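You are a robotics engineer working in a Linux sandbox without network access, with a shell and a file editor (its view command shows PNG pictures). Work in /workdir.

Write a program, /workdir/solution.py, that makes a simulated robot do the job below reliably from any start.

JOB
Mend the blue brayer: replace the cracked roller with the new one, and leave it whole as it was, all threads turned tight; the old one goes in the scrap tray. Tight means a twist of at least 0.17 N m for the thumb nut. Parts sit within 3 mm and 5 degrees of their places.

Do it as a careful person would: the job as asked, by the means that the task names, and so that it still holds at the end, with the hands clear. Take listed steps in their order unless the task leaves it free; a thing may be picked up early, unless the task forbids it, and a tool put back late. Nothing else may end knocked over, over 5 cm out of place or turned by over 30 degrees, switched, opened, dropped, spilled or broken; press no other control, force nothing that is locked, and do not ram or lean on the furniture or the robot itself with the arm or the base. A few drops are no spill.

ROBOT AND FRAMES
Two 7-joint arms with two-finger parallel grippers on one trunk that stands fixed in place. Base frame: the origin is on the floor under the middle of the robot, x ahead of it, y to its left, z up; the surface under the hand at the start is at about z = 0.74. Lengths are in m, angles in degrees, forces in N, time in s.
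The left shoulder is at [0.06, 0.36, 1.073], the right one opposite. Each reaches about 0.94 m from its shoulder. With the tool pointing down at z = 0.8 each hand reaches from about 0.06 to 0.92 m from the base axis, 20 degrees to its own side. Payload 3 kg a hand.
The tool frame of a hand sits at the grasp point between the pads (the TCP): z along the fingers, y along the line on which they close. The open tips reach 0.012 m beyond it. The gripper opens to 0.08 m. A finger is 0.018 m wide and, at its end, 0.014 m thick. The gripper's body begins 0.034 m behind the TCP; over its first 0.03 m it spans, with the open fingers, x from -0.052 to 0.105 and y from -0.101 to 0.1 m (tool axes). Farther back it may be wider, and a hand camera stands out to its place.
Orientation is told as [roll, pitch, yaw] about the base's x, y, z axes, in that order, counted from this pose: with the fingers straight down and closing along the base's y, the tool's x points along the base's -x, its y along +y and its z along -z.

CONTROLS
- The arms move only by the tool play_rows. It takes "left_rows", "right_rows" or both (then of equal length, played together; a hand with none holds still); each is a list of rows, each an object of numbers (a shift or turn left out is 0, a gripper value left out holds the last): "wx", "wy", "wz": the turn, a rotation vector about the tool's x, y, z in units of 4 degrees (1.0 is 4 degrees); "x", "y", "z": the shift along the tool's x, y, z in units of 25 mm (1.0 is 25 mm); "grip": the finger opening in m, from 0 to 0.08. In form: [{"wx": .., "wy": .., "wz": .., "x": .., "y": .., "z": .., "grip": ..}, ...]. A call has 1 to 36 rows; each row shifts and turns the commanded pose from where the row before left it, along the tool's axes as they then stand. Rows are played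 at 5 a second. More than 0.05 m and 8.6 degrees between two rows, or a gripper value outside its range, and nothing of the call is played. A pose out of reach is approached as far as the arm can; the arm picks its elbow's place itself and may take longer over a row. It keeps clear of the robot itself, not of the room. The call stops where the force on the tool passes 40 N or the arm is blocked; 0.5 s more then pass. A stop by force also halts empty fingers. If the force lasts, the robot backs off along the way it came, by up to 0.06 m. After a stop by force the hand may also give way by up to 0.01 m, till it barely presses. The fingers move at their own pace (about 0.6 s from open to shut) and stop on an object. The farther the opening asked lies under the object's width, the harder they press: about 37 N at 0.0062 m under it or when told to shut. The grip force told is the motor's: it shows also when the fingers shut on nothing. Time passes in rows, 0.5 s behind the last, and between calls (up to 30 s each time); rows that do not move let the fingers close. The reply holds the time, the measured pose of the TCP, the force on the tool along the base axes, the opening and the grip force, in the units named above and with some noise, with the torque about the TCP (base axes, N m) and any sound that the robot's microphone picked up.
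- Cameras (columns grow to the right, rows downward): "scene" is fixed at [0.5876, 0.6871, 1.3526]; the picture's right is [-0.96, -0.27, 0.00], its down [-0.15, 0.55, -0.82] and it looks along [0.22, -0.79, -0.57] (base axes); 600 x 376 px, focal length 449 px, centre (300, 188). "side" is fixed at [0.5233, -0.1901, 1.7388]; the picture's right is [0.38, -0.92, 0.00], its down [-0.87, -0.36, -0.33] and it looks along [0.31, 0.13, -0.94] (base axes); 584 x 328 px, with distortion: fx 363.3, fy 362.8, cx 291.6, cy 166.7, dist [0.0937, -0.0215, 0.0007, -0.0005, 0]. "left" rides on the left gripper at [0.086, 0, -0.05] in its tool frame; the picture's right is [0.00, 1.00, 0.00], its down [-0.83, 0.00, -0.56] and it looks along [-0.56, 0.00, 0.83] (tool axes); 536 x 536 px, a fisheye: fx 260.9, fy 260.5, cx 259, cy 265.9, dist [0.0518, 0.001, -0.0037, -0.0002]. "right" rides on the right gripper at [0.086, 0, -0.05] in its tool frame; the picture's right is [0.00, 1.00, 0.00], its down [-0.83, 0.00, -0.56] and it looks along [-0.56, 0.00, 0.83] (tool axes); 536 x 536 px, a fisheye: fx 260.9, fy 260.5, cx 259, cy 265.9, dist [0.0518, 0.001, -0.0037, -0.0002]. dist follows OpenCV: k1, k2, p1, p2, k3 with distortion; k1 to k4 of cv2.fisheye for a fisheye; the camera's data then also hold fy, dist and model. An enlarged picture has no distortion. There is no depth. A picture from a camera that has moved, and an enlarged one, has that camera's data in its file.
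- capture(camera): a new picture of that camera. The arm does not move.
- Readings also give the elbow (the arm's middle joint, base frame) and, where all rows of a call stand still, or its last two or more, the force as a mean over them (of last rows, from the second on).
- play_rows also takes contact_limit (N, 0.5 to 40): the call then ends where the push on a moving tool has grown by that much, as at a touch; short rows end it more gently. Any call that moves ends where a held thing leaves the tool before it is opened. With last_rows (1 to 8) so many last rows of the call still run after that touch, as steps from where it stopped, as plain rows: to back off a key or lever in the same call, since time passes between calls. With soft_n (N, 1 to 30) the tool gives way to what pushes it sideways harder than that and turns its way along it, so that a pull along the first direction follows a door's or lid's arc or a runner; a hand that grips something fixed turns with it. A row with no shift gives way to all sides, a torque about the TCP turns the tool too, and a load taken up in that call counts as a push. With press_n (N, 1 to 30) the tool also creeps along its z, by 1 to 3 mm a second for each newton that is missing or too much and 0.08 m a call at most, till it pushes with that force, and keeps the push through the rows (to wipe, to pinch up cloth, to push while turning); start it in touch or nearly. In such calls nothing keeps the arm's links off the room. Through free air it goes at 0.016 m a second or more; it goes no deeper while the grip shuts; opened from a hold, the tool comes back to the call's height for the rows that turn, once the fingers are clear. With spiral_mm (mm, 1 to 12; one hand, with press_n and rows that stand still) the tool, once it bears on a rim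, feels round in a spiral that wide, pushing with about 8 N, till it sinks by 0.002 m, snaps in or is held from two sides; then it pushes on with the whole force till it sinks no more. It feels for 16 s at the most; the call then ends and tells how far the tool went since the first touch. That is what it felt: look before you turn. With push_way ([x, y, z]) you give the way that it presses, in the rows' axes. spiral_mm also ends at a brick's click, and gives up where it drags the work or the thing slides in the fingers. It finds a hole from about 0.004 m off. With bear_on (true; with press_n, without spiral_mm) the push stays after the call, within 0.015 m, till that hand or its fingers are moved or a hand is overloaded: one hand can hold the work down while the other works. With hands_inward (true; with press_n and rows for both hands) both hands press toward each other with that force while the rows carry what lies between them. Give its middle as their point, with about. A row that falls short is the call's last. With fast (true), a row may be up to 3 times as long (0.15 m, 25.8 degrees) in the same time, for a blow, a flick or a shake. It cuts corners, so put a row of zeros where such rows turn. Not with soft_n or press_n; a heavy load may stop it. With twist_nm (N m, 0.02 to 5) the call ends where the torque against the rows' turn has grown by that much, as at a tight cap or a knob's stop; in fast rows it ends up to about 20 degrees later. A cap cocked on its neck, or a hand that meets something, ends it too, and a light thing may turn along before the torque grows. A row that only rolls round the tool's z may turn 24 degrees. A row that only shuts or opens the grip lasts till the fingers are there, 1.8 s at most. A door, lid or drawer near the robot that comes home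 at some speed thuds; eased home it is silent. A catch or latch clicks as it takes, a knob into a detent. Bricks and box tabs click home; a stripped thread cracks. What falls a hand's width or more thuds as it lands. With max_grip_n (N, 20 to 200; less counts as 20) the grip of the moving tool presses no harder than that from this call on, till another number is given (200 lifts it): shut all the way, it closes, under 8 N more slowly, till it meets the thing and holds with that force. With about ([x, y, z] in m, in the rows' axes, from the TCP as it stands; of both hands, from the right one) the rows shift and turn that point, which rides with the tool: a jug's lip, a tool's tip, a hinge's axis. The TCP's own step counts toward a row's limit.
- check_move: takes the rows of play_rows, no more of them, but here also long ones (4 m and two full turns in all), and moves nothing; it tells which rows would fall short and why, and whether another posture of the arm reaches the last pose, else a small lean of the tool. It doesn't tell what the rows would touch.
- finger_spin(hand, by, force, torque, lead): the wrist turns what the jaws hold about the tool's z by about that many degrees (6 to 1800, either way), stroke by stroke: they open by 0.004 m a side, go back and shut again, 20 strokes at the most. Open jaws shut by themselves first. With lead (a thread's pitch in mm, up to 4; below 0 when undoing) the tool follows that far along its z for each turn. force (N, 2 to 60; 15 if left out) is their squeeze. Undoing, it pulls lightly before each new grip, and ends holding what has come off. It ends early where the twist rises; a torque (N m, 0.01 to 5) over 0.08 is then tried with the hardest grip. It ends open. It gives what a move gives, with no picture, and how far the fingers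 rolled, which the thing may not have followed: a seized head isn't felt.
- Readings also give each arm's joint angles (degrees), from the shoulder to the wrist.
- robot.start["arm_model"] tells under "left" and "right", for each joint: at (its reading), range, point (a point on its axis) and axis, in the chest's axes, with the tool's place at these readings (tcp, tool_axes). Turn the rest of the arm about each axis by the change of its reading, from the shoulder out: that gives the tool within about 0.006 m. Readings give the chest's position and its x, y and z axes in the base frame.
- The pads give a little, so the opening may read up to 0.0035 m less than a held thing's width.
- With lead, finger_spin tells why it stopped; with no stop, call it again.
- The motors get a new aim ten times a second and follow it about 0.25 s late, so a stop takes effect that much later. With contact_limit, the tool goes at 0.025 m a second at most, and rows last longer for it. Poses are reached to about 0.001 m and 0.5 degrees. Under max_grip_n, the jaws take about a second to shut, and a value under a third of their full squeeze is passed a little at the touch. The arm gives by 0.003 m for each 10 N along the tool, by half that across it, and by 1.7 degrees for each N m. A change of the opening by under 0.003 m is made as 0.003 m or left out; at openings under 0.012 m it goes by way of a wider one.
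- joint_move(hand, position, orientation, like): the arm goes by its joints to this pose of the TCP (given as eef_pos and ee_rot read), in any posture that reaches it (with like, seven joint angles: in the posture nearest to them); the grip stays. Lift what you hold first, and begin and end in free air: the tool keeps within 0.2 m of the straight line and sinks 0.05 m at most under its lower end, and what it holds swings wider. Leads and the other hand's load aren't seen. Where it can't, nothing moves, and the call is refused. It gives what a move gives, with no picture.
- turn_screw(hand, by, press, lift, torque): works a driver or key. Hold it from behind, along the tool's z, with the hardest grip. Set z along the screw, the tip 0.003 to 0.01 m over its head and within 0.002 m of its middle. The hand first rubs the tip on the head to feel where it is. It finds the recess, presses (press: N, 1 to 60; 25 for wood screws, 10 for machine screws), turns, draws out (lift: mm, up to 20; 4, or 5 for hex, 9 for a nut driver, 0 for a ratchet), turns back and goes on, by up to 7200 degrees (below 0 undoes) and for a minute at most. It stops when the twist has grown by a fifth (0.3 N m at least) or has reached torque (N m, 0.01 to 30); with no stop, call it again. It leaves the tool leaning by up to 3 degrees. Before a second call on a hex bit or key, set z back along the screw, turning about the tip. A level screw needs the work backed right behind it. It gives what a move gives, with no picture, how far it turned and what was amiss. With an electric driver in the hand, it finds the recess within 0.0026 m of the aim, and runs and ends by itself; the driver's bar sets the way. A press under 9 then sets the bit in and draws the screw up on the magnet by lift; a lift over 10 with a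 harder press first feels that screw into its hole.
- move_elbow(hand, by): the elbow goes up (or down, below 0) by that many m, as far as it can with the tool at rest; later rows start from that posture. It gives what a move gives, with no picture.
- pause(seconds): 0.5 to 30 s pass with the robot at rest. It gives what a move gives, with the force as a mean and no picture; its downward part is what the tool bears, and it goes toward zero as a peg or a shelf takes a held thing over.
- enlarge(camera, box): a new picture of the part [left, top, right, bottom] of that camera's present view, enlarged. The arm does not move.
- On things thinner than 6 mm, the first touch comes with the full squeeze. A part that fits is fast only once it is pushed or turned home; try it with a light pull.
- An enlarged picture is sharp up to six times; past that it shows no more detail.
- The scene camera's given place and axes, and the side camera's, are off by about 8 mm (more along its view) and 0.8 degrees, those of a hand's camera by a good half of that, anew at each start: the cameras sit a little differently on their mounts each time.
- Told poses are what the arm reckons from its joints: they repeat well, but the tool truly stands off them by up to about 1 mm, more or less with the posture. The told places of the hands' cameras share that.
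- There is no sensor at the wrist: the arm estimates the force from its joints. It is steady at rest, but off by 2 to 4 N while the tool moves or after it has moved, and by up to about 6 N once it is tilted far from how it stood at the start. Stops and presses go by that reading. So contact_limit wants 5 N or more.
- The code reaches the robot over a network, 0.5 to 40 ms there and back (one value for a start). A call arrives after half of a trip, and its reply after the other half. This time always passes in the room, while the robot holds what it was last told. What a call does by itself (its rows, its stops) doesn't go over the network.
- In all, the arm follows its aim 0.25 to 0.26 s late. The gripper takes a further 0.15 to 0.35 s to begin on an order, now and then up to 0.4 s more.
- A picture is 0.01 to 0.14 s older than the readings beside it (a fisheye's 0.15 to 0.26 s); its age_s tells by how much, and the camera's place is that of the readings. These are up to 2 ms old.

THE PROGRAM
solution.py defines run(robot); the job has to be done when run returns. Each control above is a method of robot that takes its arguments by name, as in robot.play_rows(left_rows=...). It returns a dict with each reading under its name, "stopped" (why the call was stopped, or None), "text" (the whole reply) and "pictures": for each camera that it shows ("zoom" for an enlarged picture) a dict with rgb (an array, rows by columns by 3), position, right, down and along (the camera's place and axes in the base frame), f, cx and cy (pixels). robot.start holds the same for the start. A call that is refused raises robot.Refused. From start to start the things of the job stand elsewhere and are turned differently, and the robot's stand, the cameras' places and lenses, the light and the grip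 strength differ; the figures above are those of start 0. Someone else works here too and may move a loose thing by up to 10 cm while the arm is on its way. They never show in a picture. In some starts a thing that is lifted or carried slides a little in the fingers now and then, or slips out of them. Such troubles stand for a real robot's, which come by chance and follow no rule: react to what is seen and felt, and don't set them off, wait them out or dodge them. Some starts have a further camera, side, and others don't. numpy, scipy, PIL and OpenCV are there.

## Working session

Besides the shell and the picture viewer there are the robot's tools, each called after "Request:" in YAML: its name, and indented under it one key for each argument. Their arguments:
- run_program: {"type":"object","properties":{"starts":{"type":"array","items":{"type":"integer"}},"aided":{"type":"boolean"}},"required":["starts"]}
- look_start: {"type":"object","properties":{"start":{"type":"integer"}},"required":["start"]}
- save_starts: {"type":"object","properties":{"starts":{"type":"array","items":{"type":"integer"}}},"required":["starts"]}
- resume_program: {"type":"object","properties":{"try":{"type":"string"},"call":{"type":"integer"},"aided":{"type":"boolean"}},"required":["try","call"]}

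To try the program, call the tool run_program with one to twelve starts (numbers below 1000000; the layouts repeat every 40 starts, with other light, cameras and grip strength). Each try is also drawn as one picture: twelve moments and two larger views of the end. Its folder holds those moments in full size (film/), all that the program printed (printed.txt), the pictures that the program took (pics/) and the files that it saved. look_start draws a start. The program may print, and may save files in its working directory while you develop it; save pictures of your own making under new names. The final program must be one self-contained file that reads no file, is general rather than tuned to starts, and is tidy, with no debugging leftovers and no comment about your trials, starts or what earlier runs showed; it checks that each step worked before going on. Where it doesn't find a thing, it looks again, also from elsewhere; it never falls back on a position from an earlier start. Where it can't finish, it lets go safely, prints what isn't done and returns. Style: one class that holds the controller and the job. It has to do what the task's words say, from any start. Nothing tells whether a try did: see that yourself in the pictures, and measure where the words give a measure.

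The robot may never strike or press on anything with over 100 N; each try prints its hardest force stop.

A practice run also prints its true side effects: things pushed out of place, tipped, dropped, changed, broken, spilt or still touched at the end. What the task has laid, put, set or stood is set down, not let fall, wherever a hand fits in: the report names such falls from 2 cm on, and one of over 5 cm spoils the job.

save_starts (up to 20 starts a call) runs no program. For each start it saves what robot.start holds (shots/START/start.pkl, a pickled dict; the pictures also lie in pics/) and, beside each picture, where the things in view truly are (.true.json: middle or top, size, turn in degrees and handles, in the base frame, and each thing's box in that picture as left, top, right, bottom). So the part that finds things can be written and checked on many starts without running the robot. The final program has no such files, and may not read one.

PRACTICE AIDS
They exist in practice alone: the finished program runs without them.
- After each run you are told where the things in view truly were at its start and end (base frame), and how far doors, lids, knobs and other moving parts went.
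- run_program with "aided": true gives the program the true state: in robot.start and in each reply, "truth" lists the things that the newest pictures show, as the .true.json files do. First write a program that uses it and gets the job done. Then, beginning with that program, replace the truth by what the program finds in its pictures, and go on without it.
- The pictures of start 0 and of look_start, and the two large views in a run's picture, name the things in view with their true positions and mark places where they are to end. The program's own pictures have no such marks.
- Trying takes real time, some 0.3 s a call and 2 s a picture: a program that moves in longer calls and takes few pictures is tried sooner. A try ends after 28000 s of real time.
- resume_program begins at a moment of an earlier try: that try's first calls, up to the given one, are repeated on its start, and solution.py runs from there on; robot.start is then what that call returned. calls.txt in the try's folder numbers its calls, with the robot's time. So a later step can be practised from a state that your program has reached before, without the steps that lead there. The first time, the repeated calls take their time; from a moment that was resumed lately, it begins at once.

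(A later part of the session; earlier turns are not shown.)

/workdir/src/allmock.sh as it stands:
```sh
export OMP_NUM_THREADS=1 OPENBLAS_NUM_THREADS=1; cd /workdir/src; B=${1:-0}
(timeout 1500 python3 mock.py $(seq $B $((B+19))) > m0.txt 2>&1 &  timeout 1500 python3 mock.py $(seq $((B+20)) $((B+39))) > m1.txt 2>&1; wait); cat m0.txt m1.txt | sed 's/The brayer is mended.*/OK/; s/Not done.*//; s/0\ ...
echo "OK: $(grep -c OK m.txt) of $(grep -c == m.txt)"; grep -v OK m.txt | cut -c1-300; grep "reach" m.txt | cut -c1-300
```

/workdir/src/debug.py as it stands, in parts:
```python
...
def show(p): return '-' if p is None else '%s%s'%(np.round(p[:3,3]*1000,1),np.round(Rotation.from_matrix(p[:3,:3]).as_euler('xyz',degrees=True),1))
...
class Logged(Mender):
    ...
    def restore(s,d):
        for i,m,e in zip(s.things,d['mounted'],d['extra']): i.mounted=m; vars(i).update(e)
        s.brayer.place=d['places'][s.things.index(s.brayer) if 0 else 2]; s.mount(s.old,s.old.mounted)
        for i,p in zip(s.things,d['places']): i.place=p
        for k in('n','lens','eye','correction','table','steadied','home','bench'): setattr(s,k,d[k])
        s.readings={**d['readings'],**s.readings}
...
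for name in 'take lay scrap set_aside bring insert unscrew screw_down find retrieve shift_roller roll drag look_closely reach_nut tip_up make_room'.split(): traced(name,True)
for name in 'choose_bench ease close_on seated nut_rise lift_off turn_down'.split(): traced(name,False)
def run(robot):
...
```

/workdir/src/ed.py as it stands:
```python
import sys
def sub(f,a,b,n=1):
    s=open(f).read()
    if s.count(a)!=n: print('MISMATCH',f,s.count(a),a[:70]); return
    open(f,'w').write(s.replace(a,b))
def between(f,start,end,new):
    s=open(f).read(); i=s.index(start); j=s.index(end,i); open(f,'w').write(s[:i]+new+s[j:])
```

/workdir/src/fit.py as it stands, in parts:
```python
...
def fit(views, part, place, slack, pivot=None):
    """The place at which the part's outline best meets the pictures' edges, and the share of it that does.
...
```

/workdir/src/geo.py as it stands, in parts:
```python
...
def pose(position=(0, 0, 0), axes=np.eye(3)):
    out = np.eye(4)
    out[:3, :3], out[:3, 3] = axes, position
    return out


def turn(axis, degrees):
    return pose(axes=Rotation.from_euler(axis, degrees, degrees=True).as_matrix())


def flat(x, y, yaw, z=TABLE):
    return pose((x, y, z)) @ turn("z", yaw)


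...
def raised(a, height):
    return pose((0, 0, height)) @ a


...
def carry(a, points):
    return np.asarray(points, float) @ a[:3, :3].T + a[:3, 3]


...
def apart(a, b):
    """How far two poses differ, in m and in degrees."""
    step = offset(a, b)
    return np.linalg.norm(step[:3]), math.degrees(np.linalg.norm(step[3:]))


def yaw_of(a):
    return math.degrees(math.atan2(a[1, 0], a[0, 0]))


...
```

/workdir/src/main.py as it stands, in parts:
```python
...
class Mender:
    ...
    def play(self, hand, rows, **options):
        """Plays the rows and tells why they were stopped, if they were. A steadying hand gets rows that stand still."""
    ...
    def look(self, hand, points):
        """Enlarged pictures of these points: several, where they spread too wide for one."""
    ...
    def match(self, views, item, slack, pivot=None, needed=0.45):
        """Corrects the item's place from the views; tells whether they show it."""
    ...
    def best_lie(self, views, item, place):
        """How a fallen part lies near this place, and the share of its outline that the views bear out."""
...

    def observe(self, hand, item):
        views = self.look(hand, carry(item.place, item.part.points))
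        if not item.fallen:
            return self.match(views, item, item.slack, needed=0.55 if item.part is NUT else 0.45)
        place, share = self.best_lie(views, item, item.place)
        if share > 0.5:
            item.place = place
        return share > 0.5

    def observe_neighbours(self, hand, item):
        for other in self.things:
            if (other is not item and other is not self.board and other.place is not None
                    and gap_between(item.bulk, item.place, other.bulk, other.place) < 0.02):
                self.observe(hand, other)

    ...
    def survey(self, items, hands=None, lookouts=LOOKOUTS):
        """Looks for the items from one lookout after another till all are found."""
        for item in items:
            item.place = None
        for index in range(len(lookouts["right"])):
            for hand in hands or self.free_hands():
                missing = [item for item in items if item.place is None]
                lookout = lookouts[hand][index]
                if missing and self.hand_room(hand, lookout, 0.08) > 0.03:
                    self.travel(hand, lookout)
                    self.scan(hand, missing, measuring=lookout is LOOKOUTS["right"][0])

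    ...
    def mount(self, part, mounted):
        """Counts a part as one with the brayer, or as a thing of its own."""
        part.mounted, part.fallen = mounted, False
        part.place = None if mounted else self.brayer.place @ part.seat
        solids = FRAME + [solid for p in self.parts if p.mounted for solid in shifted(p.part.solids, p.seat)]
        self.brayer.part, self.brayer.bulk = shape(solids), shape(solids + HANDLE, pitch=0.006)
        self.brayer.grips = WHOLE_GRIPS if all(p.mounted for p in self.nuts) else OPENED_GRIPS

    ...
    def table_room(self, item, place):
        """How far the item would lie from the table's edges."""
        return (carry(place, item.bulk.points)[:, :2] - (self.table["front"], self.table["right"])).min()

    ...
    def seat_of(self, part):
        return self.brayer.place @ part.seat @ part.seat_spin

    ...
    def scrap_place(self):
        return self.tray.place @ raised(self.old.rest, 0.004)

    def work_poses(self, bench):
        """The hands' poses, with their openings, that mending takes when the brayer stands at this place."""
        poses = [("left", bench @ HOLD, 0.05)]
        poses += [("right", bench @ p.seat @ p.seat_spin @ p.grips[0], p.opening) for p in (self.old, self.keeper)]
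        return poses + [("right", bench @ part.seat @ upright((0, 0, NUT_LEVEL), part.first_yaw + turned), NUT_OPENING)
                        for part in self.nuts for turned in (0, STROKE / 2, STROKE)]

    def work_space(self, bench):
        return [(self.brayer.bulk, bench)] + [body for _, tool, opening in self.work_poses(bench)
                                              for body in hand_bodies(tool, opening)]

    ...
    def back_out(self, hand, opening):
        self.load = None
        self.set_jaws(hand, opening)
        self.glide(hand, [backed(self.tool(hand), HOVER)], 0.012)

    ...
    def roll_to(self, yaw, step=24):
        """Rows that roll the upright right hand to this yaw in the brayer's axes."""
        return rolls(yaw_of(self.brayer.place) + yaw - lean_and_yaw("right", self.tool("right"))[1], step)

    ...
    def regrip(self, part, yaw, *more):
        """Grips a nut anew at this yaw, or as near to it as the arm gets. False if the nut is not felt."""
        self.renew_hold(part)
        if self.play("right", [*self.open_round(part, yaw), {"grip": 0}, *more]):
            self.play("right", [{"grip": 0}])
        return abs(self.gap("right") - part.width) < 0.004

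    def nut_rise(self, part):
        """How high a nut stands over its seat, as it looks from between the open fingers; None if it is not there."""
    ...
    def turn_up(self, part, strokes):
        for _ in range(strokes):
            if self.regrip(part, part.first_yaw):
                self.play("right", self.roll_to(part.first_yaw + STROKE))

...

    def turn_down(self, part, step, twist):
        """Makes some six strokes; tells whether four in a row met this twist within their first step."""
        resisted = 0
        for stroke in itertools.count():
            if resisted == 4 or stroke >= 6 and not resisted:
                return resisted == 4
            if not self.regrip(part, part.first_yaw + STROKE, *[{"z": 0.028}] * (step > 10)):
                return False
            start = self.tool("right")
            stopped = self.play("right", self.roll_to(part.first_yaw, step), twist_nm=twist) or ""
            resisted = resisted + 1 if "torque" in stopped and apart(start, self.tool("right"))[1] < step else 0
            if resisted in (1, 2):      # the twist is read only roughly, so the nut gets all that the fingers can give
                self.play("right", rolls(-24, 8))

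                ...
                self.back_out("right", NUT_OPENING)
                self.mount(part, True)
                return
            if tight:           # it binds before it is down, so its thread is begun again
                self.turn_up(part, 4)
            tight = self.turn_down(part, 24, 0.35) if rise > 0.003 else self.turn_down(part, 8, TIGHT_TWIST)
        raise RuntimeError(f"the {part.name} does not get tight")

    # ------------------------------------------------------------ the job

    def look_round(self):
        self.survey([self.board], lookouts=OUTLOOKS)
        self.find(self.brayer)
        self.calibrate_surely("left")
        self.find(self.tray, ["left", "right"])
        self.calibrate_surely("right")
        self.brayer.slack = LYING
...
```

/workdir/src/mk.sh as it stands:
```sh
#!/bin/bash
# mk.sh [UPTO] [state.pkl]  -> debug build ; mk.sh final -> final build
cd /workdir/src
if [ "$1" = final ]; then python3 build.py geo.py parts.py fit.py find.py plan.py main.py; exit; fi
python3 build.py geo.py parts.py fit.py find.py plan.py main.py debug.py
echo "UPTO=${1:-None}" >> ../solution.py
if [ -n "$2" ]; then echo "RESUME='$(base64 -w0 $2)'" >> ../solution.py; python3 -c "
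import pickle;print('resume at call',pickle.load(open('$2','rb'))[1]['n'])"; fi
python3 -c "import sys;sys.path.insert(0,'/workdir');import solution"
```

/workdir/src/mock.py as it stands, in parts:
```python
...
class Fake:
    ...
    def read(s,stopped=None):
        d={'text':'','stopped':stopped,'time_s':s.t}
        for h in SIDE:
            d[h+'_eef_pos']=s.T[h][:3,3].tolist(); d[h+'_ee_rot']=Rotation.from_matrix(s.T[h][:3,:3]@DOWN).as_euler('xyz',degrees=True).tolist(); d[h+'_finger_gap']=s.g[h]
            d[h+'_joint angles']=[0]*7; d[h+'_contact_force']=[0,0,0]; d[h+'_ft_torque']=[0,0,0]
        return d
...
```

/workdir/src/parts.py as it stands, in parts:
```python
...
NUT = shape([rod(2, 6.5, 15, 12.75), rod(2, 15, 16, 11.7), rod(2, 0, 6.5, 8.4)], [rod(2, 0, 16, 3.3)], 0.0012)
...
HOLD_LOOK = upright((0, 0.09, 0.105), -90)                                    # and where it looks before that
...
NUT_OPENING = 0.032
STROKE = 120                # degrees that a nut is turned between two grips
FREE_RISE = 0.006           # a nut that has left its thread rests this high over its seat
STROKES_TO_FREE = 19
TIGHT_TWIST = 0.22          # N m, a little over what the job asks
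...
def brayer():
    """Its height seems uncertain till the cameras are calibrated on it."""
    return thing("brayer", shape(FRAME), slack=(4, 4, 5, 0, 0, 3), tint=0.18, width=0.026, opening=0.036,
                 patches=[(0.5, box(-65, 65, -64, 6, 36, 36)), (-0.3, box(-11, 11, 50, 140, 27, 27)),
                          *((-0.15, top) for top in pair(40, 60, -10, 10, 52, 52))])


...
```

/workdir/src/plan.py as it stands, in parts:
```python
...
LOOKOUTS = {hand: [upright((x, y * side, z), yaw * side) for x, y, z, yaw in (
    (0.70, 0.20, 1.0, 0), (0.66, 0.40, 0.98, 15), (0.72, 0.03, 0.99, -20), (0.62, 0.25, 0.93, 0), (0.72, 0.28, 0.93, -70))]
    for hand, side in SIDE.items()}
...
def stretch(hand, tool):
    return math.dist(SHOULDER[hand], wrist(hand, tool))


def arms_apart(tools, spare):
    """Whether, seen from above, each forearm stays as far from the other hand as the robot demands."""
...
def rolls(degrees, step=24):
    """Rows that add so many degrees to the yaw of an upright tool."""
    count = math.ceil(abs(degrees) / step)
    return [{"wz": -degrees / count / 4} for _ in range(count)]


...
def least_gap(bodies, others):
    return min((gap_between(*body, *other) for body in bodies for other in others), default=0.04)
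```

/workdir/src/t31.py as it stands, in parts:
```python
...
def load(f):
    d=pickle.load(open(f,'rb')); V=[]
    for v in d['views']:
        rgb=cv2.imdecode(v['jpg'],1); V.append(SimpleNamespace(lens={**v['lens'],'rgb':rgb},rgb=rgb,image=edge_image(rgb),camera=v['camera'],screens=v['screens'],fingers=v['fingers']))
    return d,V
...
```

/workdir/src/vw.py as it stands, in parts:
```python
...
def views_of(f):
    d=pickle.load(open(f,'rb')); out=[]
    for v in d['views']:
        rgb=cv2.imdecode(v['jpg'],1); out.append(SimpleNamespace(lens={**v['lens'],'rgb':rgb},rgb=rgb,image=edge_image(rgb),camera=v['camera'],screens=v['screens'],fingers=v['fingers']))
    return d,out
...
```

```bash
cd /workdir/src && cat t45.py | head -20; grep -n "choose_bench\|lay \[" ../runs/046_start511/log.txt | cut -c1-120; cat > t46.py <<'E'
import sys,pickle
from debug import *
class R: start={}
for k in (1,2,5,6):
    s=Logged(R()); i,d=pickle.load(open('../runs/046_start511/state%02d.pkl'%k,'rb')); s.restore(d)
    b=s.brayer.place; poses=s.work_poses(b)
    print(k,show(b),s.table,'yaw',yaw_of(b),'table',s.table_room(s.brayer,b),'stretch',[round(stretch(h,t),4) for h,t,_ in poses],round(stretch('left',b@HOLD_LOOK),4))
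    print('  apart',[[arms_apart({"left": poses[0][1], "right": tool}, sp) for _, tool, _ in poses[1:]].count(False) for sp in (.002,0,-.001,-.003)])
    print('  gaps',[(t.name,round(least_gap(s.work_space(b),[(t.bulk,t.place)]),4)) for t in s.things if t.place is not None and t is not s.brayer],least_gap(s.work_space(b),[(s.old.bulk, s.scrap_place())]))
E
python3 t46.py
```

```text
from main import *
m=Mender(SimpleNamespace(start={})); m.brayer.place=flat(.65,-.1,0)
for p in (m.keeper,*m.nuts,m.old): m.mount(p,False)
seat=m.seat_of(m.old)
for lean in (0,-15,-24,15):
    out=[]
    for x in (0,-.02,.02):
        t=seat@grip((x,0,0),0,lean,.006)
        B=[(m.brayer.bulk,m.brayer.place)]
        g=lambda tt,o:1000*least_gap(hand_bodies(tt,o),B)
        out.append('x%+.2f open %.1f shut %.1f path %.1f low %.1f'%(x,g(t,.056),g(t,.043),min(g(backed(t,d),.056) for d in np.arange(.005,.05,.005)),1000*lowest([(HAND,t)])))
    print(lean,' | '.join(out))
20:  50   85.4 choose_bench -> [ 675. -180.  740.][  0.   0. -10.] gaps 0.08 0.08 F [1.1, -1.2, -0.6]
26:  60   99.3 lay [ 675. -180.  740.][  0.   0. -10.]
32:  73  112.8 choose_bench -> [ 675.7 -180.   740. ][ -0.    0.  -10.3] gaps 0.08 0.0363 F [-0.3, -0.5, -0.5]
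56: 148  265.9  lay [ 595. -370.  740.][0. 0. 0.]
78: 221  421.1  lay [ 615. -430.  740.][0. 0. 0.]
91: 240  457.7  lay [ 695. -490.  740.][0. 0. 0.]
99: 256  488.1  choose_bench -> [ 675.3 -181.4  740. ][ -0.   -0.  -10.8] gaps 0.0496 0.0363 F [-0.4, -1.3, -0.9]
111: 279  536.5   lay [709.3 150.  765.9][-0.   0.   2.1]
131: 311  584.8   lay [710.  150.6 765.9][-0.   0.   3.2]
147:    self.bench = self.choose_bench()
152:  File "solution.py", line 1284, in choose_bench
1 [ 745.  -229.9  740. ][ 0.   0.  11.3] {'front': np.float64(0.5250000000000001), 'right': np.float64(-0.5999999999999999)} yaw 11.270248454873704 table 0.15374192167165723 stretch [0.6912, 0.6339, 0.6132, 0.5627, 0.5627, 0.5627, 0.6622, 0.6622, 0.6622] 0.7472
  apart [4, 3, 3, 3]
  gaps [('instruction board', 0.04), ('scrap tray', 0.04), ('new roller', np.float64(-0.0176)), ('roller cradle', np.float64(0.0112))] 0.04
2 [ 676.2 -178.8  740. ][  0.   -0.  -10.5] {'front': np.float64(0.5250000000000001), 'right': np.float64(-0.5999999999999999)} yaw -10.49439853899805 table 0.07683059924494284 stretch [0.6644, 0.5189, 0.5569, 0.514, 0.514, 0.514, 0.6026, 0.6026, 0.6026] 0.6888
  apart [0, 0, 0, 0]
  gaps [('instruction board', 0.04), ('scrap tray', np.float64(0.0254)), ('new roller', np.float64(0.0221)), ('roller cradle', np.float64(0.0171))] 0.04
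5 [ 675.3 -181.4  740. ][ -0.   -0.  -10.8] {'front': np.float64(0.5250000000000001), 'right': np.float64(-0.5999999999999999)} yaw -10.762244465135042 table 0.07566964836762735 stretch [0.6656, 0.5172, 0.5552, 0.5124, 0.5124, 0.5124, 0.6009, 0.6009, 0.6009] 0.6899
  apart [0, 0, 0, 0]
  gaps [('instruction board', 0.04), ('scrap tray', np.float64(0.0279)), ('new roller', np.float64(0.0233)), ('keeper plate', 0.04), ('near thumb nut', np.float64(0.0395)), ('far thumb nut', 0.04), ('roller cradle', np.float64(0.0182))] 0.04
6 [ 675.  -180.8  740. ][ -0.   -0.  -10.7] {'front': np.float64(0.5940000000000003), 'right': np.float64(-0.1919999999999995)} yaw -10.72426811383829 table -0.05737302501253566 stretch [0.665, 0.517, 0.5551, 0.5123, 0.5123, 0.5123, 0.6008, 0.6008, 0.6008] 0.6893
  apart [0, 0, 0, 0]
  gaps [('instruction board', 0.04), ('scrap tray', np.float64(0.0261)), ('cracked roller', 0.04), ('new roller', np.float64(0.0236)), ('keeper plate', 0.04), ('near thumb nut', np.float64(0.0397)), ('far thumb nut', 0.04), ('roller cradle', np.float64(0.0185))] 0.04
```

```bash
cd /workdir/src && cat find.py fit.py vw.py; cd ../runs; grep -h -A1 " scrap$" 04[16]*/log.txt 03[4-9]*/log.txt | grep "match scrap tray" | sed -E 's/.*tray ([0-9]) (\w+) share (\[[^]]*\]) step \[ *(\S+) +(\S+).*/\1 \3/' | sed -E 's/.* (0\.[0-9]+)\]/\1/; s/.*\[(0\.[0-9]+)\]/\1/' | sort | uniq -c | tr '\n' ' '
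```

```text
from fit import *
from parts import *

CELL = 0.003
GROUND = np.stack(np.meshgrid(np.arange(0.3, 1.26, CELL), np.arange(-0.72, 0.72, CELL), indexing="ij"), -1)
GROUND = np.dstack([GROUND, np.full(GROUND.shape[:2], TABLE)])


def plan_view(view):
    """The picture laid on the table: its edges' directions, how bright and blue it is, and where it shows brass."""
    pixels = project(view.lens, carry(inverse(view.camera), GROUND))
    fine = sample(view.image, cv2.resize(pixels, None, fx=2, fy=2))
    gx, gy = (cv2.Sobel(fine, cv2.CV_32F, *order, scale=1 / 8) for order in ((0, 1), (1, 0)))
    edges = np.dstack([(gy * gy - gx * gx).sum(-1), -2 * (gx * gy).sum(-1)])
    power = np.linalg.norm(edges, axis=-1)
    edges /= (np.maximum(power, 2 * cv2.GaussianBlur(power, (0, 0), 2.5)) + 0.01 ** 2)[..., None]
    edges = cv2.resize(cv2.GaussianBlur(edges, (0, 0), 1), None, fx=0.5, fy=0.5)
    seen = in_picture(view, GROUND.reshape(-1, 3)).reshape(GROUND.shape[:2])
    colour = np.log(sample(cv2.GaussianBlur(view.rgb.astype(np.float32), (0, 0), 1.5), pixels) + 8)
    span = np.linalg.norm(GROUND - view.camera[:3, 3] - 0.2 * view.camera[:3, 2], axis=-1)[seen]
    nearby = colour[seen][span < np.percentile(span, 25)]
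    colour -= np.median(nearby[nearby.sum(1) > np.percentile(nearby.sum(1), 40)], axis=0)
    blue, green = colour @ np.float32([-1, 0, 1]), colour @ np.float32([-1, 2, -1])
    return SimpleNamespace(camera=view.camera, seen=seen, edges=edges[..., 0] + 1j * edges[..., 1],
                           light=colour.mean(-1), blue=blue, brass=(green > 0.12) & (blue < -0.05))


def on_table(eye, points):
    """Where the lines of sight through these points meet the table."""
    return eye[:2] + (points[:, :2] - eye[:2]) * (eye[2] - TABLE) / (eye[2] - points[:, 2:])


def right_colour(view, plan, item, place):
    """Whether the picture has about the item's colour where that would be."""
    eye = plan.camera[:3, 3]
    if item.part is NUT:
        return hidden(NUT.solids, carry(inverse(place), GROUND[plan.brass]), carry(inverse(place), eye)).sum() > 5
    points = carry(place, item.patches[item.patches[:, 3] > 0, :3])
    cells = (on_table(eye, points[in_picture(view, points)]) - GROUND[0, 0, :2]) / CELL
    return len(cells) > 10 and 0.3 < np.median(sample(plan.blue, cells[None, :, ::-1])) / item.tint < 2.6


def search(plan, clear, item, where, yaws, rest):
    """The likeliest places of a thing that lies in the pose rest but for its yaw, best first, each with its score.

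    Only the clear cells of the plan view count, and the thing's origin has to be in one of the cells marked in where.
    """
    eye, patches = plan.camera[:3, 3], item.patches
    edges, tint = plan.edges * clear, np.clip(plan.blue / item.tint, -1, 1) * clear
    if len(patches):
        where = where & maximum_filter(tint > 0.6, 21)
    tile = max(8, int(0.26 * (eye[2] - TABLE) / CELL))
    cells, stride = np.argwhere(where), [where.shape[1], 1]
    turned = [(yaw, turn("z", yaw) @ rest) for yaw in yaws]

    @functools.lru_cache(maxsize=None)
    def marks(way):
        points, tangents = outline(item.part, np.array(way) * 0.1)
        low = np.flatnonzero(carry(item.rest, points)[:, 2] < 0.06)
        low = low[::1 + len(low) // 200]
        return len(low), np.r_[points[low], points[low] + 1e-3 * tangents[low], patches[:, :3]]

    found = []
    for key in np.unique(cells // tile, axis=0):
        mine = cells[np.all(cells // tile == key, axis=1)]
        centre = np.round(mine.mean(0)).astype(int)
        origin = GROUND[tuple(centre)]
        for yaw, lying in turned:
            way = (eye - origin) @ lying[:3, :3]
            count, points = marks(tuple(np.round(4 * way / np.linalg.norm(way))))
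            points = carry(lying, points) + origin
            scale, shadow = np.mean((eye[2] - TABLE) / (eye[2] - points[:, 2])), on_table(eye, points)
            runs = (shadow[count:2 * count] - shadow[:count]) @ [1, 1j]
            weights = np.conj(runs ** 2) / (np.abs(runs) + 1e-9) / np.abs(runs).sum()
            shifts = np.round((mine - centre) * scale).astype(int)
            at = np.round((shadow - GROUND[0, 0, :2]) / CELL).astype(int) @ stride + (shifts @ stride)[:, None]
            score = (2 * np.einsum("sn,n", edges.take(at[:, :count], mode="clip"), weights).real
                     + np.einsum("sn,n", tint.take(at[:, 2 * count:], mode="clip"), patches[:, 3]))
            found.append((score.max(), *(origin[:2] + shifts[score.argmax()] * CELL / scale), yaw))
    kept = []
    for score, x, y, yaw in sorted(found, reverse=True):
        if len(kept) < 5 and all(math.hypot(x - k[1], y - k[2]) > 0.015 or abs(wrap(yaw - k[3])) > 20 for k in kept):
            kept.append((score, x, y, yaw))
    return [(score, flat(x, y, yaw) @ rest) for score, x, y, yaw in kept]
from geo import *

DRAWS = np.random.default_rng(0).normal(size=(4000, 6)) * np.linspace(0, 1, 4000)[:, None] ** 0.2


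def edge_image(rgb):
    """Brightness and two colour differences, lightly smoothed."""
    mix = np.float32([[0.33, 0.34, 0.33], [1, -1, 0], [0.5, 0.5, -1]])
    return cv2.GaussianBlur(cv2.transform((rgb.astype(np.float32) / 255) ** 0.7, mix), (0, 0), 0.8)


def in_picture(view, points, screens=None):
    """Which points of the room this view shows, behind none of the screens, which are its own unless given."""
    local = carry(inverse(view.camera), points)
    pixels = project(view.lens, local)
    seen = np.all((pixels > 4) & (pixels < np.array(view.rgb.shape[1::-1]) - 5), axis=1)
    seen &= local[:, 2] > 0.52 * np.linalg.norm(local, axis=1)
    for solids, at in screens or view.screens:
        seen[seen] = ~hidden(solids, carry(inverse(at), points[seen]), (inverse(at) @ view.camera)[:3, 3])
    return seen


def in_sight(view, part, place):
    """The part's outline points that this view shows, with their tangents, in the part's axes."""
    points, tangents = outline(part, (inverse(place) @ view.camera)[:3, 3])
    seen = in_picture(view, carry(place, points))
    return points[seen], tangents[seen]


def trace(view, points, tangents, pivot, local):
    """Pixels and normals of an outline, pixels per metre, and its motion along the normals as the pivot is nudged."""
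    def pixels_of(step, where):
        return project(view.lens, carry(inverse(view.camera) @ nudge(pivot, step) @ local, where))

    pixels = pixels_of(np.zeros(6), points)
    way = pixels_of(np.zeros(6), points + 1e-4 * tangents) - pixels
    normal = way[:, ::-1] * [1, -1] / (np.linalg.norm(way, axis=1, keepdims=True) + 1e-12)
    slope = np.stack([((pixels_of(step, points) - pixels) * normal).sum(1) for step in 1e-5 * np.eye(6)], 1) / 1e-5
    scale = view.lens["f"] / np.linalg.norm(carry(pivot @ local, points) - view.camera[:3, 3], axis=1)
    return pixels, normal, scale, slope


def edges_across(view, pixels, normal, reach):
    """For each point, the offsets and strengths of the picture's edges along its normal."""
    steps = np.arange(-reach - 2, reach + 3)
    line = pixels[:, None] + steps[:, None] * normal[:, None]
    side = normal[:, None, ::-1] * [1.5, -1.5]
    before, middle, after = (sample(view.image, line + k * side) for k in (-1, 0, 1))
    profile = (before + middle + after) / 3
    across = np.linalg.norm(profile[:, 2:] - profile[:, :-2], axis=-1) / 2
    lengthwise = np.linalg.norm(after - before, axis=-1)[:, 2:-2] / 3
    a, b, c = across[:, :-2], across[:, 1:-1], across[:, 2:]
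    peak = (b > a) & (b >= c) & (b > 2 * lengthwise)
    offsets = steps[2:-2] + np.where(peak, (a - c) / np.where(peak, 2 * (a - 2 * b + c), 1), 0)
    return offsets, peak * b ** 2 / (b ** 2 + 0.015 ** 2)


def hunt(views, part, pivot, local, slack, width):
    """A few distinct nudges within the slack that lay most of the outline on edges."""
    steps, total, count = DRAWS * slack, np.zeros(len(DRAWS)), 1
    for view in views:
        points, tangents = in_sight(view, part, pivot @ local)
        every = 1 + len(points) // 300
        if len(points) >= 8:
            pixels, normal, scale, slope = trace(view, points[::every], tangents[::every], pivot, local)
            moves = np.clip(np.round(np.einsum("dk,nk->dn", steps, slope)), -150, 150).astype(int)
            reach = np.abs(moves).max() + 1
            strength = edges_across(view, pixels, normal, reach)[1]
            near = max(1, round(0.7 * width * np.median(scale)))
            strength = uniform_filter1d(maximum_filter1d(strength, 2 * near + 1, axis=1), 2 * near + 1, axis=1)
            total += every * strength[np.arange(len(pixels)), moves + reach].sum(1)
            count += len(points)
    merit, best = total / count - 0.004 * (DRAWS ** 2).sum(1), []
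    for _ in range(3):
        best.append(steps[merit.argmax()])
        merit[np.linalg.norm((steps - best[-1]) * [1, 1, 1, 0.03, 0.03, 0.03], axis=1) < 2.5 * width] = -1
    return best


def polish(views, part, pivot, local, slack, width, step):
    """Draws the outline onto the nearest edges; gives the nudge and the share of the outline that lies on edges."""
    prior = 1 / slack ** 2
    for stage, spread in enumerate(np.geomspace(width, 0.00025, 9)):
        if stage % 5 == 0:
            shown = [(view, *in_sight(view, part, nudge(pivot, step) @ local)) for view in views]
        matrix, vector, support = np.diag(prior), -prior * step, [np.zeros(10)]
        for view, points, tangents in shown:
            if len(points) >= 8:
                pixels, normal, scale, slope = trace(view, points, tangents, nudge(pivot, step), local)
                sigma = np.maximum(spread * scale, 0.7)[:, None]
                offsets, strength = edges_across(view, pixels, normal, int(min(2.5 * sigma.max(), 40)) + 1)
                pull = strength * np.exp(-0.5 * (offsets / sigma) ** 2)
                total = pull.sum(1)
                weight = total / (total + 0.3) / (3 * sigma[:, 0]) ** 2
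                matrix = matrix + slope.T @ (slope * weight[:, None])
                vector = vector + slope.T @ ((pull * offsets).sum(1) / (total + 1e-9) * weight)
                support.append((strength * (np.abs(offsets) < 2.2 * sigma)).max(1))
        step = step + np.linalg.solve(matrix, vector)
    return step, float(np.concatenate(support).mean())


def fit(views, part, place, slack, pivot=None):
    """The place at which the part's outline best meets the pictures' edges, and the share of it that does.

    slack holds the likely errors of the given place along and about the pivot's axes, in mm and degrees.
    """
    pivot = place if pivot is None else pivot
    local = inverse(pivot) @ place
    slack = np.r_[np.array(slack[:3]) / 1000, np.radians(slack[3:])] + 1e-6
    width = np.clip(0.3 * slack[:3].max(), 0.0006, 0.002)
    starts = [np.zeros(6)] + hunt(views, part, pivot, local, slack, width)
    results = [polish(views, part, pivot, local, slack, width, step) for step in starts]
    step, share = max(results, key=lambda r: r[1] - 0.002 * ((r[0] / slack) ** 2).sum())
    return nudge(pivot, step) @ local, share


def agree(seen, part, place, known):
    """The one place on the table, and the correction of the camera, that bring several sightings of a part to agree.

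    seen holds each sighting's views and the place that they gave; known is the correction made before.
    """
    sights = []
    for views, own in seen:
        for view in views:
            points = in_sight(view, part, own)[0][::10]
            if len(points):
                sights.append((view.camera, points, carry(inverse(view.camera) @ own, points), len(views)))

    def unpack(x):
        return place @ flat(x[0] / 1000, x[1] / 1000, x[2], 0), nudge(np.eye(4), x[3:] / 1000)

    def misses(x):
        at, correction = unpack(x)
        out = [offset(np.eye(4), known @ correction) / (0.005, 0.005, 0.005, 0.01, 0.01, 0.01)]
        for camera, points, theirs, shared in sights:
            ours = carry(inverse(camera @ correction) @ at, points)
            miss = ours * (np.linalg.norm(theirs, axis=1) / np.linalg.norm(ours, axis=1))[:, None] - theirs
            out.append(miss.ravel() / 0.0003 * math.sqrt(8 / len(points) / shared))
        return np.concatenate(out)

    return unpack(least_squares(misses, np.zeros(9)).x)
"""vw.py out.png cols size files... : overlays of saved views"""
import sys,glob,pickle
from dbg import *
def views_of(f):
    d=pickle.load(open(f,'rb')); out=[]
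    for v in d['views']:
        rgb=cv2.imdecode(v['jpg'],1); out.append(SimpleNamespace(lens={**v['lens'],'rgb':rgb},rgb=rgb,image=edge_image(rgb),camera=v['camera'],screens=v['screens'],fingers=v['fingers']))
    return d,out
if __name__=='__main__':
    ims=[]
    for f in sys.argv[4:]:
        d,V=views_of(f)
        for v in V:
            im=overlay(v,[(d['part'],d['place'])] if d['place'] is not None else [],k=2 if int(sys.argv[3])>450 else 1)
            cv2.putText(im,f.split('start')[-1][:-4]+' %.2f'%max([x[-1] for x in d['fits']]+[0]),(5,20*im.shape[0]//500),0,im.shape[0]/900,(255,0,255),1+im.shape[0]//800); ims.append(im)
    sheet(sys.argv[1],ims,int(sys.argv[2]),int(sys.argv[3]))
      1 0.3       1 0.32       3 0.33       1 0.34       2 0.35       4 0.36       4 0.37       2 0.38       3 0.39       3 0.4       1 0.41       2 0.42       2 0.43       4 0.44       2 0.45       2 0.46       2 0.47       1 0.48       1 0.49       3 0.5       2 0.51       1 0.52       2 0.53       1 0.55       2 0.56       3 0.57       2 0.58       1 0.59       5 0.6       6 0.61       5 0.62       1 0.63       4 0.64       3 0.65       1 0.66       2 0.67 
```

```bash
cd /workdir/src && ls ../runs/046_start511/*scraptray_match* ; python3 vw.py /tmp/tray.png 4 440 ../runs/046_start511/v*_273_scraptray_match.pkl ../runs/046_start511/v*_311_scraptray_match.pkl; cd ../runs; for f in 046*/log.txt 041*/log.txt; do echo $f $(grep -A1 " scrap$" $f | grep -m1 "match scrap tray" | sed -E 's/.*tray ([0-9]) (\w+) share (\[[^]]*\]).*/\1 \2 \3/') $(grep -B6 " scrap$" $f | grep -m1 "take cracked" | sed -E 's/.*Way\((\w+).*\]\[(.*)\]\)/\1 \2/'); done
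```

```text
../runs/046_start511/v004_27_scraptray_match.pkl
../runs/046_start511/v038_273_scraptray_match.pkl
../runs/046_start511/v039_279_scraptray_match.pkl
../runs/046_start511/v047_311_scraptray_match.pkl
046_start213/log.txt 4 True [0.54, 0.55] left 152. 0. -165.8
046_start300/log.txt 4 True [0.51, 0.5] left -180. -0.1 119.6
046_start364/log.txt 4 False [0.37, 0.33] right 151.2 13.2 162.8
046_start444/log.txt 4 True [0.52, 0.47]
046_start480/log.txt 4 True [0.47, 0.46]
046_start487/log.txt 4 True [0.57, 0.58] left 180. 0.2 179.9
046_start494/log.txt 5 False [0.36, 0.35] left 149.8 21. 168.4
046_start498/log.txt 4 True [0.57, 0.57]
046_start500/log.txt 4 True [0.61, 0.61] left -180. 0.2 -150.
046_start509/log.txt 6 False [0.34, 0.33]
046_start511/log.txt 4 False [0.35, 0.37] right 151.2 13.2 162.1
046_start513/log.txt 4 True [0.64] left 180. 0.1 179.8
041_start480/log.txt 4 False [0.45, 0.44]
041_start483/log.txt 4 True [0.49, 0.5] left 174. -0.2 60.2
041_start484/log.txt 4 True [0.47, 0.42] right 151.2 13.2 157.4
041_start485/log.txt 4 True [0.47, 0.45] left 151.2 13.2 -178.1
041_start488/log.txt 4 False [0.42, 0.44] left 149.8 21. 163.4
041_start491/log.txt 4 True [0.59, 0.59]
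041_start494/log.txt 5 False [0.42, 0.42] left 149.8 21. 168.2
041_start503/log.txt 2 True [0.49, 0.48] left 149.8 21. 157.2
041_start504/log.txt 4 False [0.41, 0.39] left 151.2 13.2 177.4
041_start506/log.txt 4 True [0.64] left 174. -0.2 -179.9
041_start509/log.txt 4 False [0.39, 0.39] left 149.8 21. 177.9
041_start511/log.txt 4 True [0.47, 0.4] right 151.2 13.2 162.7
```

View /tmp/tray.png

```text
The path /tmp/tray.png does not exist. Please provide a valid path.
```

```bash
cd /workdir/src && grep -n "def sheet" -A10 dbg.py; ls -la /tmp/tray.png /workdir/*.png /workdir/src/*.png 2>/dev/null | tail -5; find /workdir /tmp -name "tray.png*" | head
```

```text
24:def sheet(name,ims,cols,H=None):
25-    if H: ims=[cv2.resize(i,None,fx=H/max(i.shape[:2]),fy=H/max(i.shape[:2]),interpolation=cv2.INTER_AREA) for i in ims]
26-    h=max(i.shape[0] for i in ims); w=max(i.shape[1] for i in ims)
27-    out=np.zeros((h*math.ceil(len(ims)/cols),w*cols,3),np.uint8)
28-    for n,i in enumerate(ims): out[n//cols*h:n//cols*h+i.shape[0],n%cols*w:n%cols*w+i.shape[1]]=i
29-    cv2.imwrite('/workdir/view/'+name,out)
30-def show(p): return '%s mm  rpy %s'%(np.round(p[:3,3]*1000,2),np.round(Rotation.from_matrix(p[:3,:3]).as_euler('xyz',degrees=True),2))
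31-np.set_printoptions(suppress=True,precision=2,linewidth=200)find: ‘/tmp/line_io_timeout_responses/own’: Permission denied
find: ‘/tmp/bash_tool_95729cd4-31f5-4982-9eba-144795b02776’: Permission denied
```

```bash
cd /workdir/src && python3 vw.py tray.png 4 440 ../runs/046_start511/v*_273_scraptray_match.pkl ../runs/046_start511/v*_311_scraptray_match.pkl
```

```text
(no output)
```

View /workdir/view/tray.png

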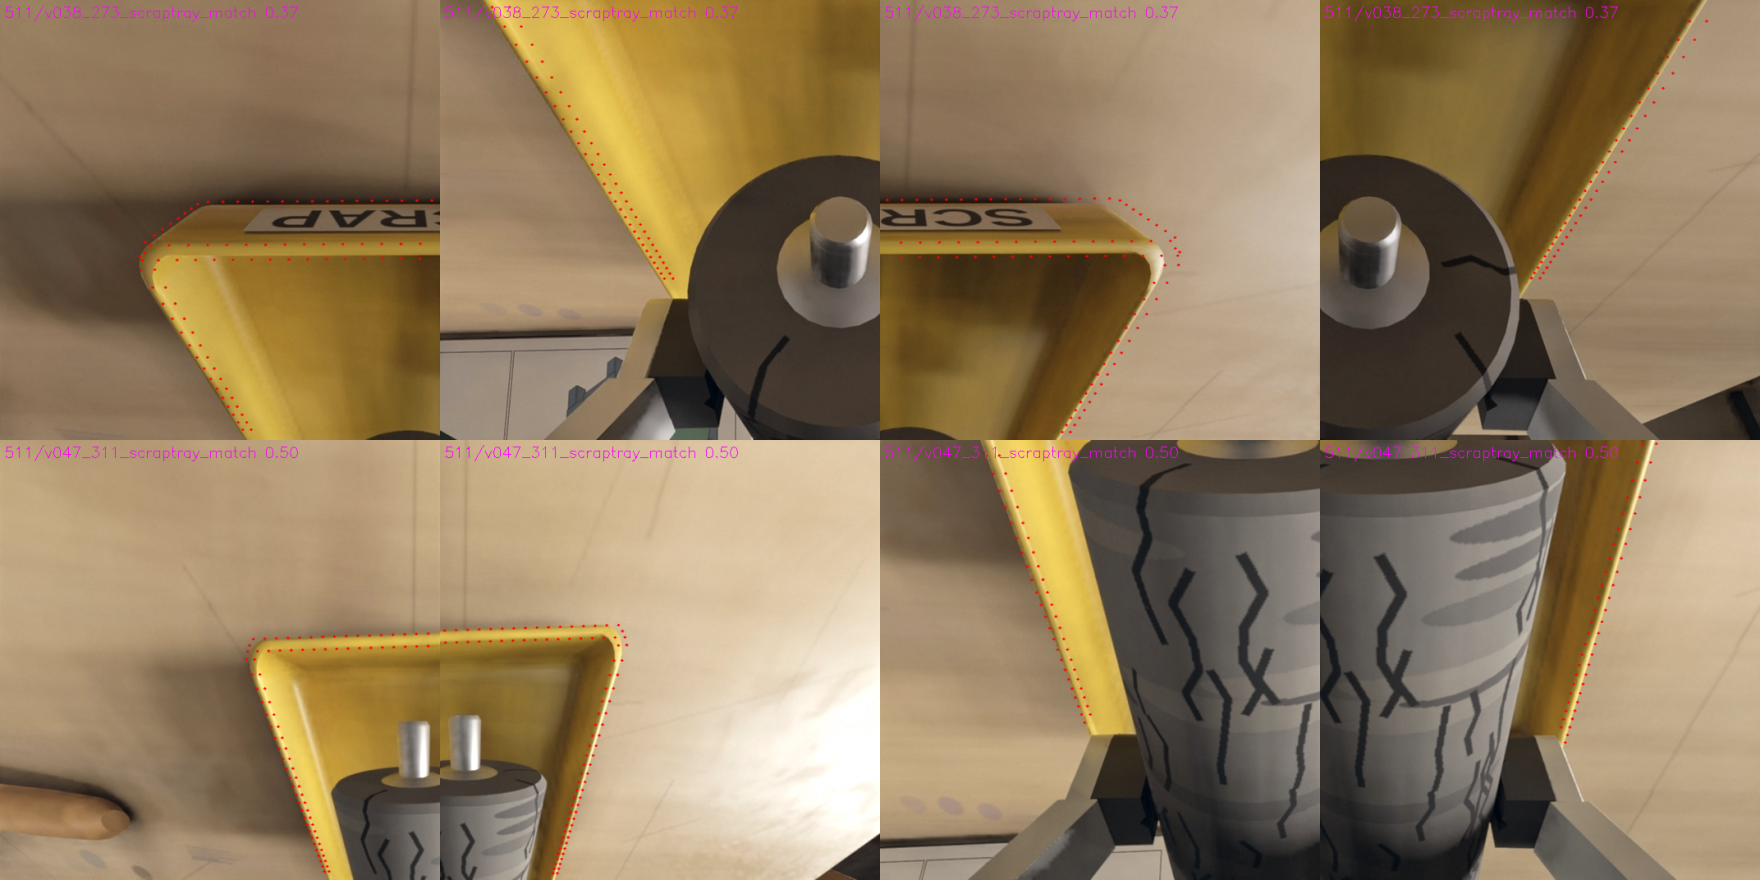

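```bash
cd /workdir/src && cat > t47.py <<'E'
import glob,re,sys
from vw import *
from fit import fit
R=np.random.default_rng(0); good=[];bad=[]
for d in sorted(glob.glob('../runs/04[16]_*')):
    L=open(d+'/log.txt').read().split('\n')
    n=next((L[i+1].split()[0] for i,l in enumerate(L) if l.endswith(' scrap') and 'match scrap tray' in L[i+1]),None)
    if not n: continue
    D,V=views_of(glob.glob(d+'/v*_%s_scraptray_match.pkl'%n)[0])
    T=next(t for t in D['truth'] if t['name']=='scrap tray'); true=flat(*T['centre'][:2],3)
    def m(p):
        a=fit(V,D['part'],p,(4,4,0,0,0,3)); b=fit(V,D['part'],p,2.5*np.array((4,4,0,0,0,3))); return max(a,b,key=lambda r:r[1])
    g=m(true); out=[]
    for a in (0,90,180,270,45):
        r=R.uniform(.04,.1); p,s=m(pose(carry(turn('z',a),(r,0,0)))@true); out.append((round(s,2),int(1000*apart(p,true)[0])))
    print(d[-8:],round(g[1],2),round(1000*apart(g[0],true)[0],1),out,flush=True)
E
OMP_NUM_THREADS=1 OPENBLAS_NUM_THREADS=1 timeout 560 python3 t47.py
```

```text
start480 0.43 5.0 [(0.12, 85), (0.16, 48), (0.39, 42), (0.18, 48), (0.03, 91)]
start483 0.45 0.8 [(0.07, 95), (0.14, 76), (0.34, 84), (0.16, 77), (0.02, 96)]
start484 0.43 2.5 [(0.22, 99), (0.19, 35), (0.24, 91), (0.14, 39), (0.09, 71)]
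start485 0.45 2.9 [(0.16, 65), (0.21, 115), (0.36, 71), (0.14, 55), (0.05, 74)]
start488 0.44 1.4 [(0.25, 24), (0.21, 28), (0.29, 80), (0.12, 67), (0.06, 80)]
start491 0.56 0.6 [(0.18, 74), (0.19, 115), (0.36, 100), (0.13, 79), (0.03, 73)]
start494 0.37 1.4 [(0.13, 85), (0.06, 57), (0.35, 48), (0.15, 115), (0.06, 65)]
start503 0.47 1.6 [(0.18, 74), (0.11, 65), (0.23, 99), (0.15, 116), (0.12, 35)]
start504 0.42 1.5 [(0.12, 67), (0.11, 59), (0.31, 75), (0.2, 54), (0.07, 71)]
start506 0.62 1.2 [(0.22, 96), (0.31, 51), (0.41, 77), (0.28, 53), (0.01, 95)]
start509 0.39 3.6 [(0.11, 87), (0.13, 31), (0.25, 93), (0.15, 23), (0.07, 74)]
start511 0.46 1.0 [(0.13, 48), (0.09, 62), (0.32, 88), (0.17, 53), (0.13, 45)]
start213 0.54 1.7 [(0.12, 72), (0.26, 46), (0.47, 45), (0.19, 70), (0.08, 69)]
start300 0.5 1.3 [(0.19, 84), (0.24, 50), (0.33, 96), (0.22, 51), (0.19, 37)]
start364 0.38 2.4 [(0.22, 96), (0.25, 115), (0.31, 64), (0.32, 116), (0.1, 69)]
start444 0.51 4.1 [(0.22, 64), (0.09, 78), (0.29, 94), (0.32, 114), (0.08, 75)]
start480 0.44 4.6 [(0.18, 88), (0.14, 73), (0.43, 71), (0.29, 115), (0.03, 69)]
start487 0.56 1.1 [(0.18, 86), (0.16, 101), (0.37, 91), (0.32, 50), (0.04, 85)]
start494 0.31 1.0 [(0.14, 100), (0.19, 115), (0.32, 40), (0.2, 116), (0.03, 96)]
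start498 0.53 1.1 [(0.16, 97), (0.31, 44), (0.32, 95), (0.21, 115), (0.04, 86)]
start500 0.6 1.1 [(0.13, 75), (0.29, 41), (0.39, 88), (0.32, 115), (0.06, 68)]
start509 0.32 0.3 [(0.17, 93), (0.01, 62), (0.31, 95), (0.06, 22), (0.03, 95)]
start511 0.37 2.2 [(0.2, 100), (0.19, 36), (0.3, 83), (0.24, 21), (0.06, 82)]
start513 0.6 1.3 [(0.21, 76), (0.26, 116), (0.47, 43), (0.22, 114), (0.31, 34)]
```

```bash
cd /workdir/src && cat > e18.py <<'E'
from ed import *
between('main.py','    def turn_down(self','    # ------------------------------------------------------------ the job','''    def turn_down(self, part, strokes, loose):
        """Turns a nut down. While it is loose, that goes quickly and with a slight push, so that its thread takes."""
        for _ in range(strokes):
            if self.regrip(part, part.first_yaw + STROKE, *[{"z": 0.028}] * loose):
                self.play("right", self.roll_to(part.first_yaw, 24 if loose else 12))

    def resists(self, part):
        """Whether a nut meets a short stroke with the twist of a tight one."""
        return (self.regrip(part, part.first_yaw + STROKE)
                and "torque" in (self.play("right", rolls(-40, 8), twist_nm=TIGHT_TWIST) or ""))

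    def screw_down(self, part):
        """Turns a nut that sits on its stud's tip till it is tight.

        The twist is read only roughly. So the nut gets a little more turn than its height asks for, in which the
        fingers slip on it; then it has to be seen down, and to resist three times.
        """
        if self.load:
            self.play("right", [{"z": 0.028}, *self.roll_to(part.first_yaw, 16)])
        self.load, part.place = None, raised(self.seat_of(part), FREE_RISE)
        before, lacking = math.inf, math.inf
        for _ in range(10):
            rise = self.nut_rise(part)
            if rise is None:
                return
            rise -= part.tight_rise
            if lacking <= 0 and rise < 0.001 and all(self.resists(part) for _ in range(3)):
                self.back_out("right", NUT_OPENING)
                self.mount(part, True)
                return
            if rise > max(before - 0.0005, 0.0015):         # it has not come down, so its thread is begun again
                self.turn_up(part, 4)
            strokes = max(math.ceil((rise + 0.0008) / STROKE_RISE), 1)
            self.turn_down(part, min(strokes, 7), loose=rise > 0.003)
            before, lacking = rise, strokes - 7
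        raise RuntimeError(f"the {part.name} does not get tight")

''')
sub('parts.py','FREE_RISE = 0.006 ','STROKE_RISE = 0.001 * STROKE / 360\nFREE_RISE = 0.006 ')
sub('main.py','measuring=lookout is LOOKOUTS["right"][0])','measuring=self.bench is None and lookout is LOOKOUTS["right"][0])')
between('main.py','    def observe(self','    def observe_neighbours','''    def observe(self, hand, item):
        views = self.look(hand, carry(item.place, item.part.points))
        if not item.fallen:     # a load leaves little of the tray in sight
            needed = 0.55 if item.part is NUT else 0.25 if self.load and item is self.tray else 0.45
            return self.match(views, item, item.slack, needed=needed)
        place, share = self.best_lie(views, item, item.place)
        if share > 0.5:
            item.place = place
        return share > 0.5

''')
sub('debug.py',"lift_off turn_down'","lift_off turn_down resists'")
E
python3 e18.py && timeout 570 bash allmock.sh 0 2>&1 | cut -c1-110 | tail -42; ./mk.sh; awk 'length>125' main.py parts.py
```

```text
OK: 40 of 40
```

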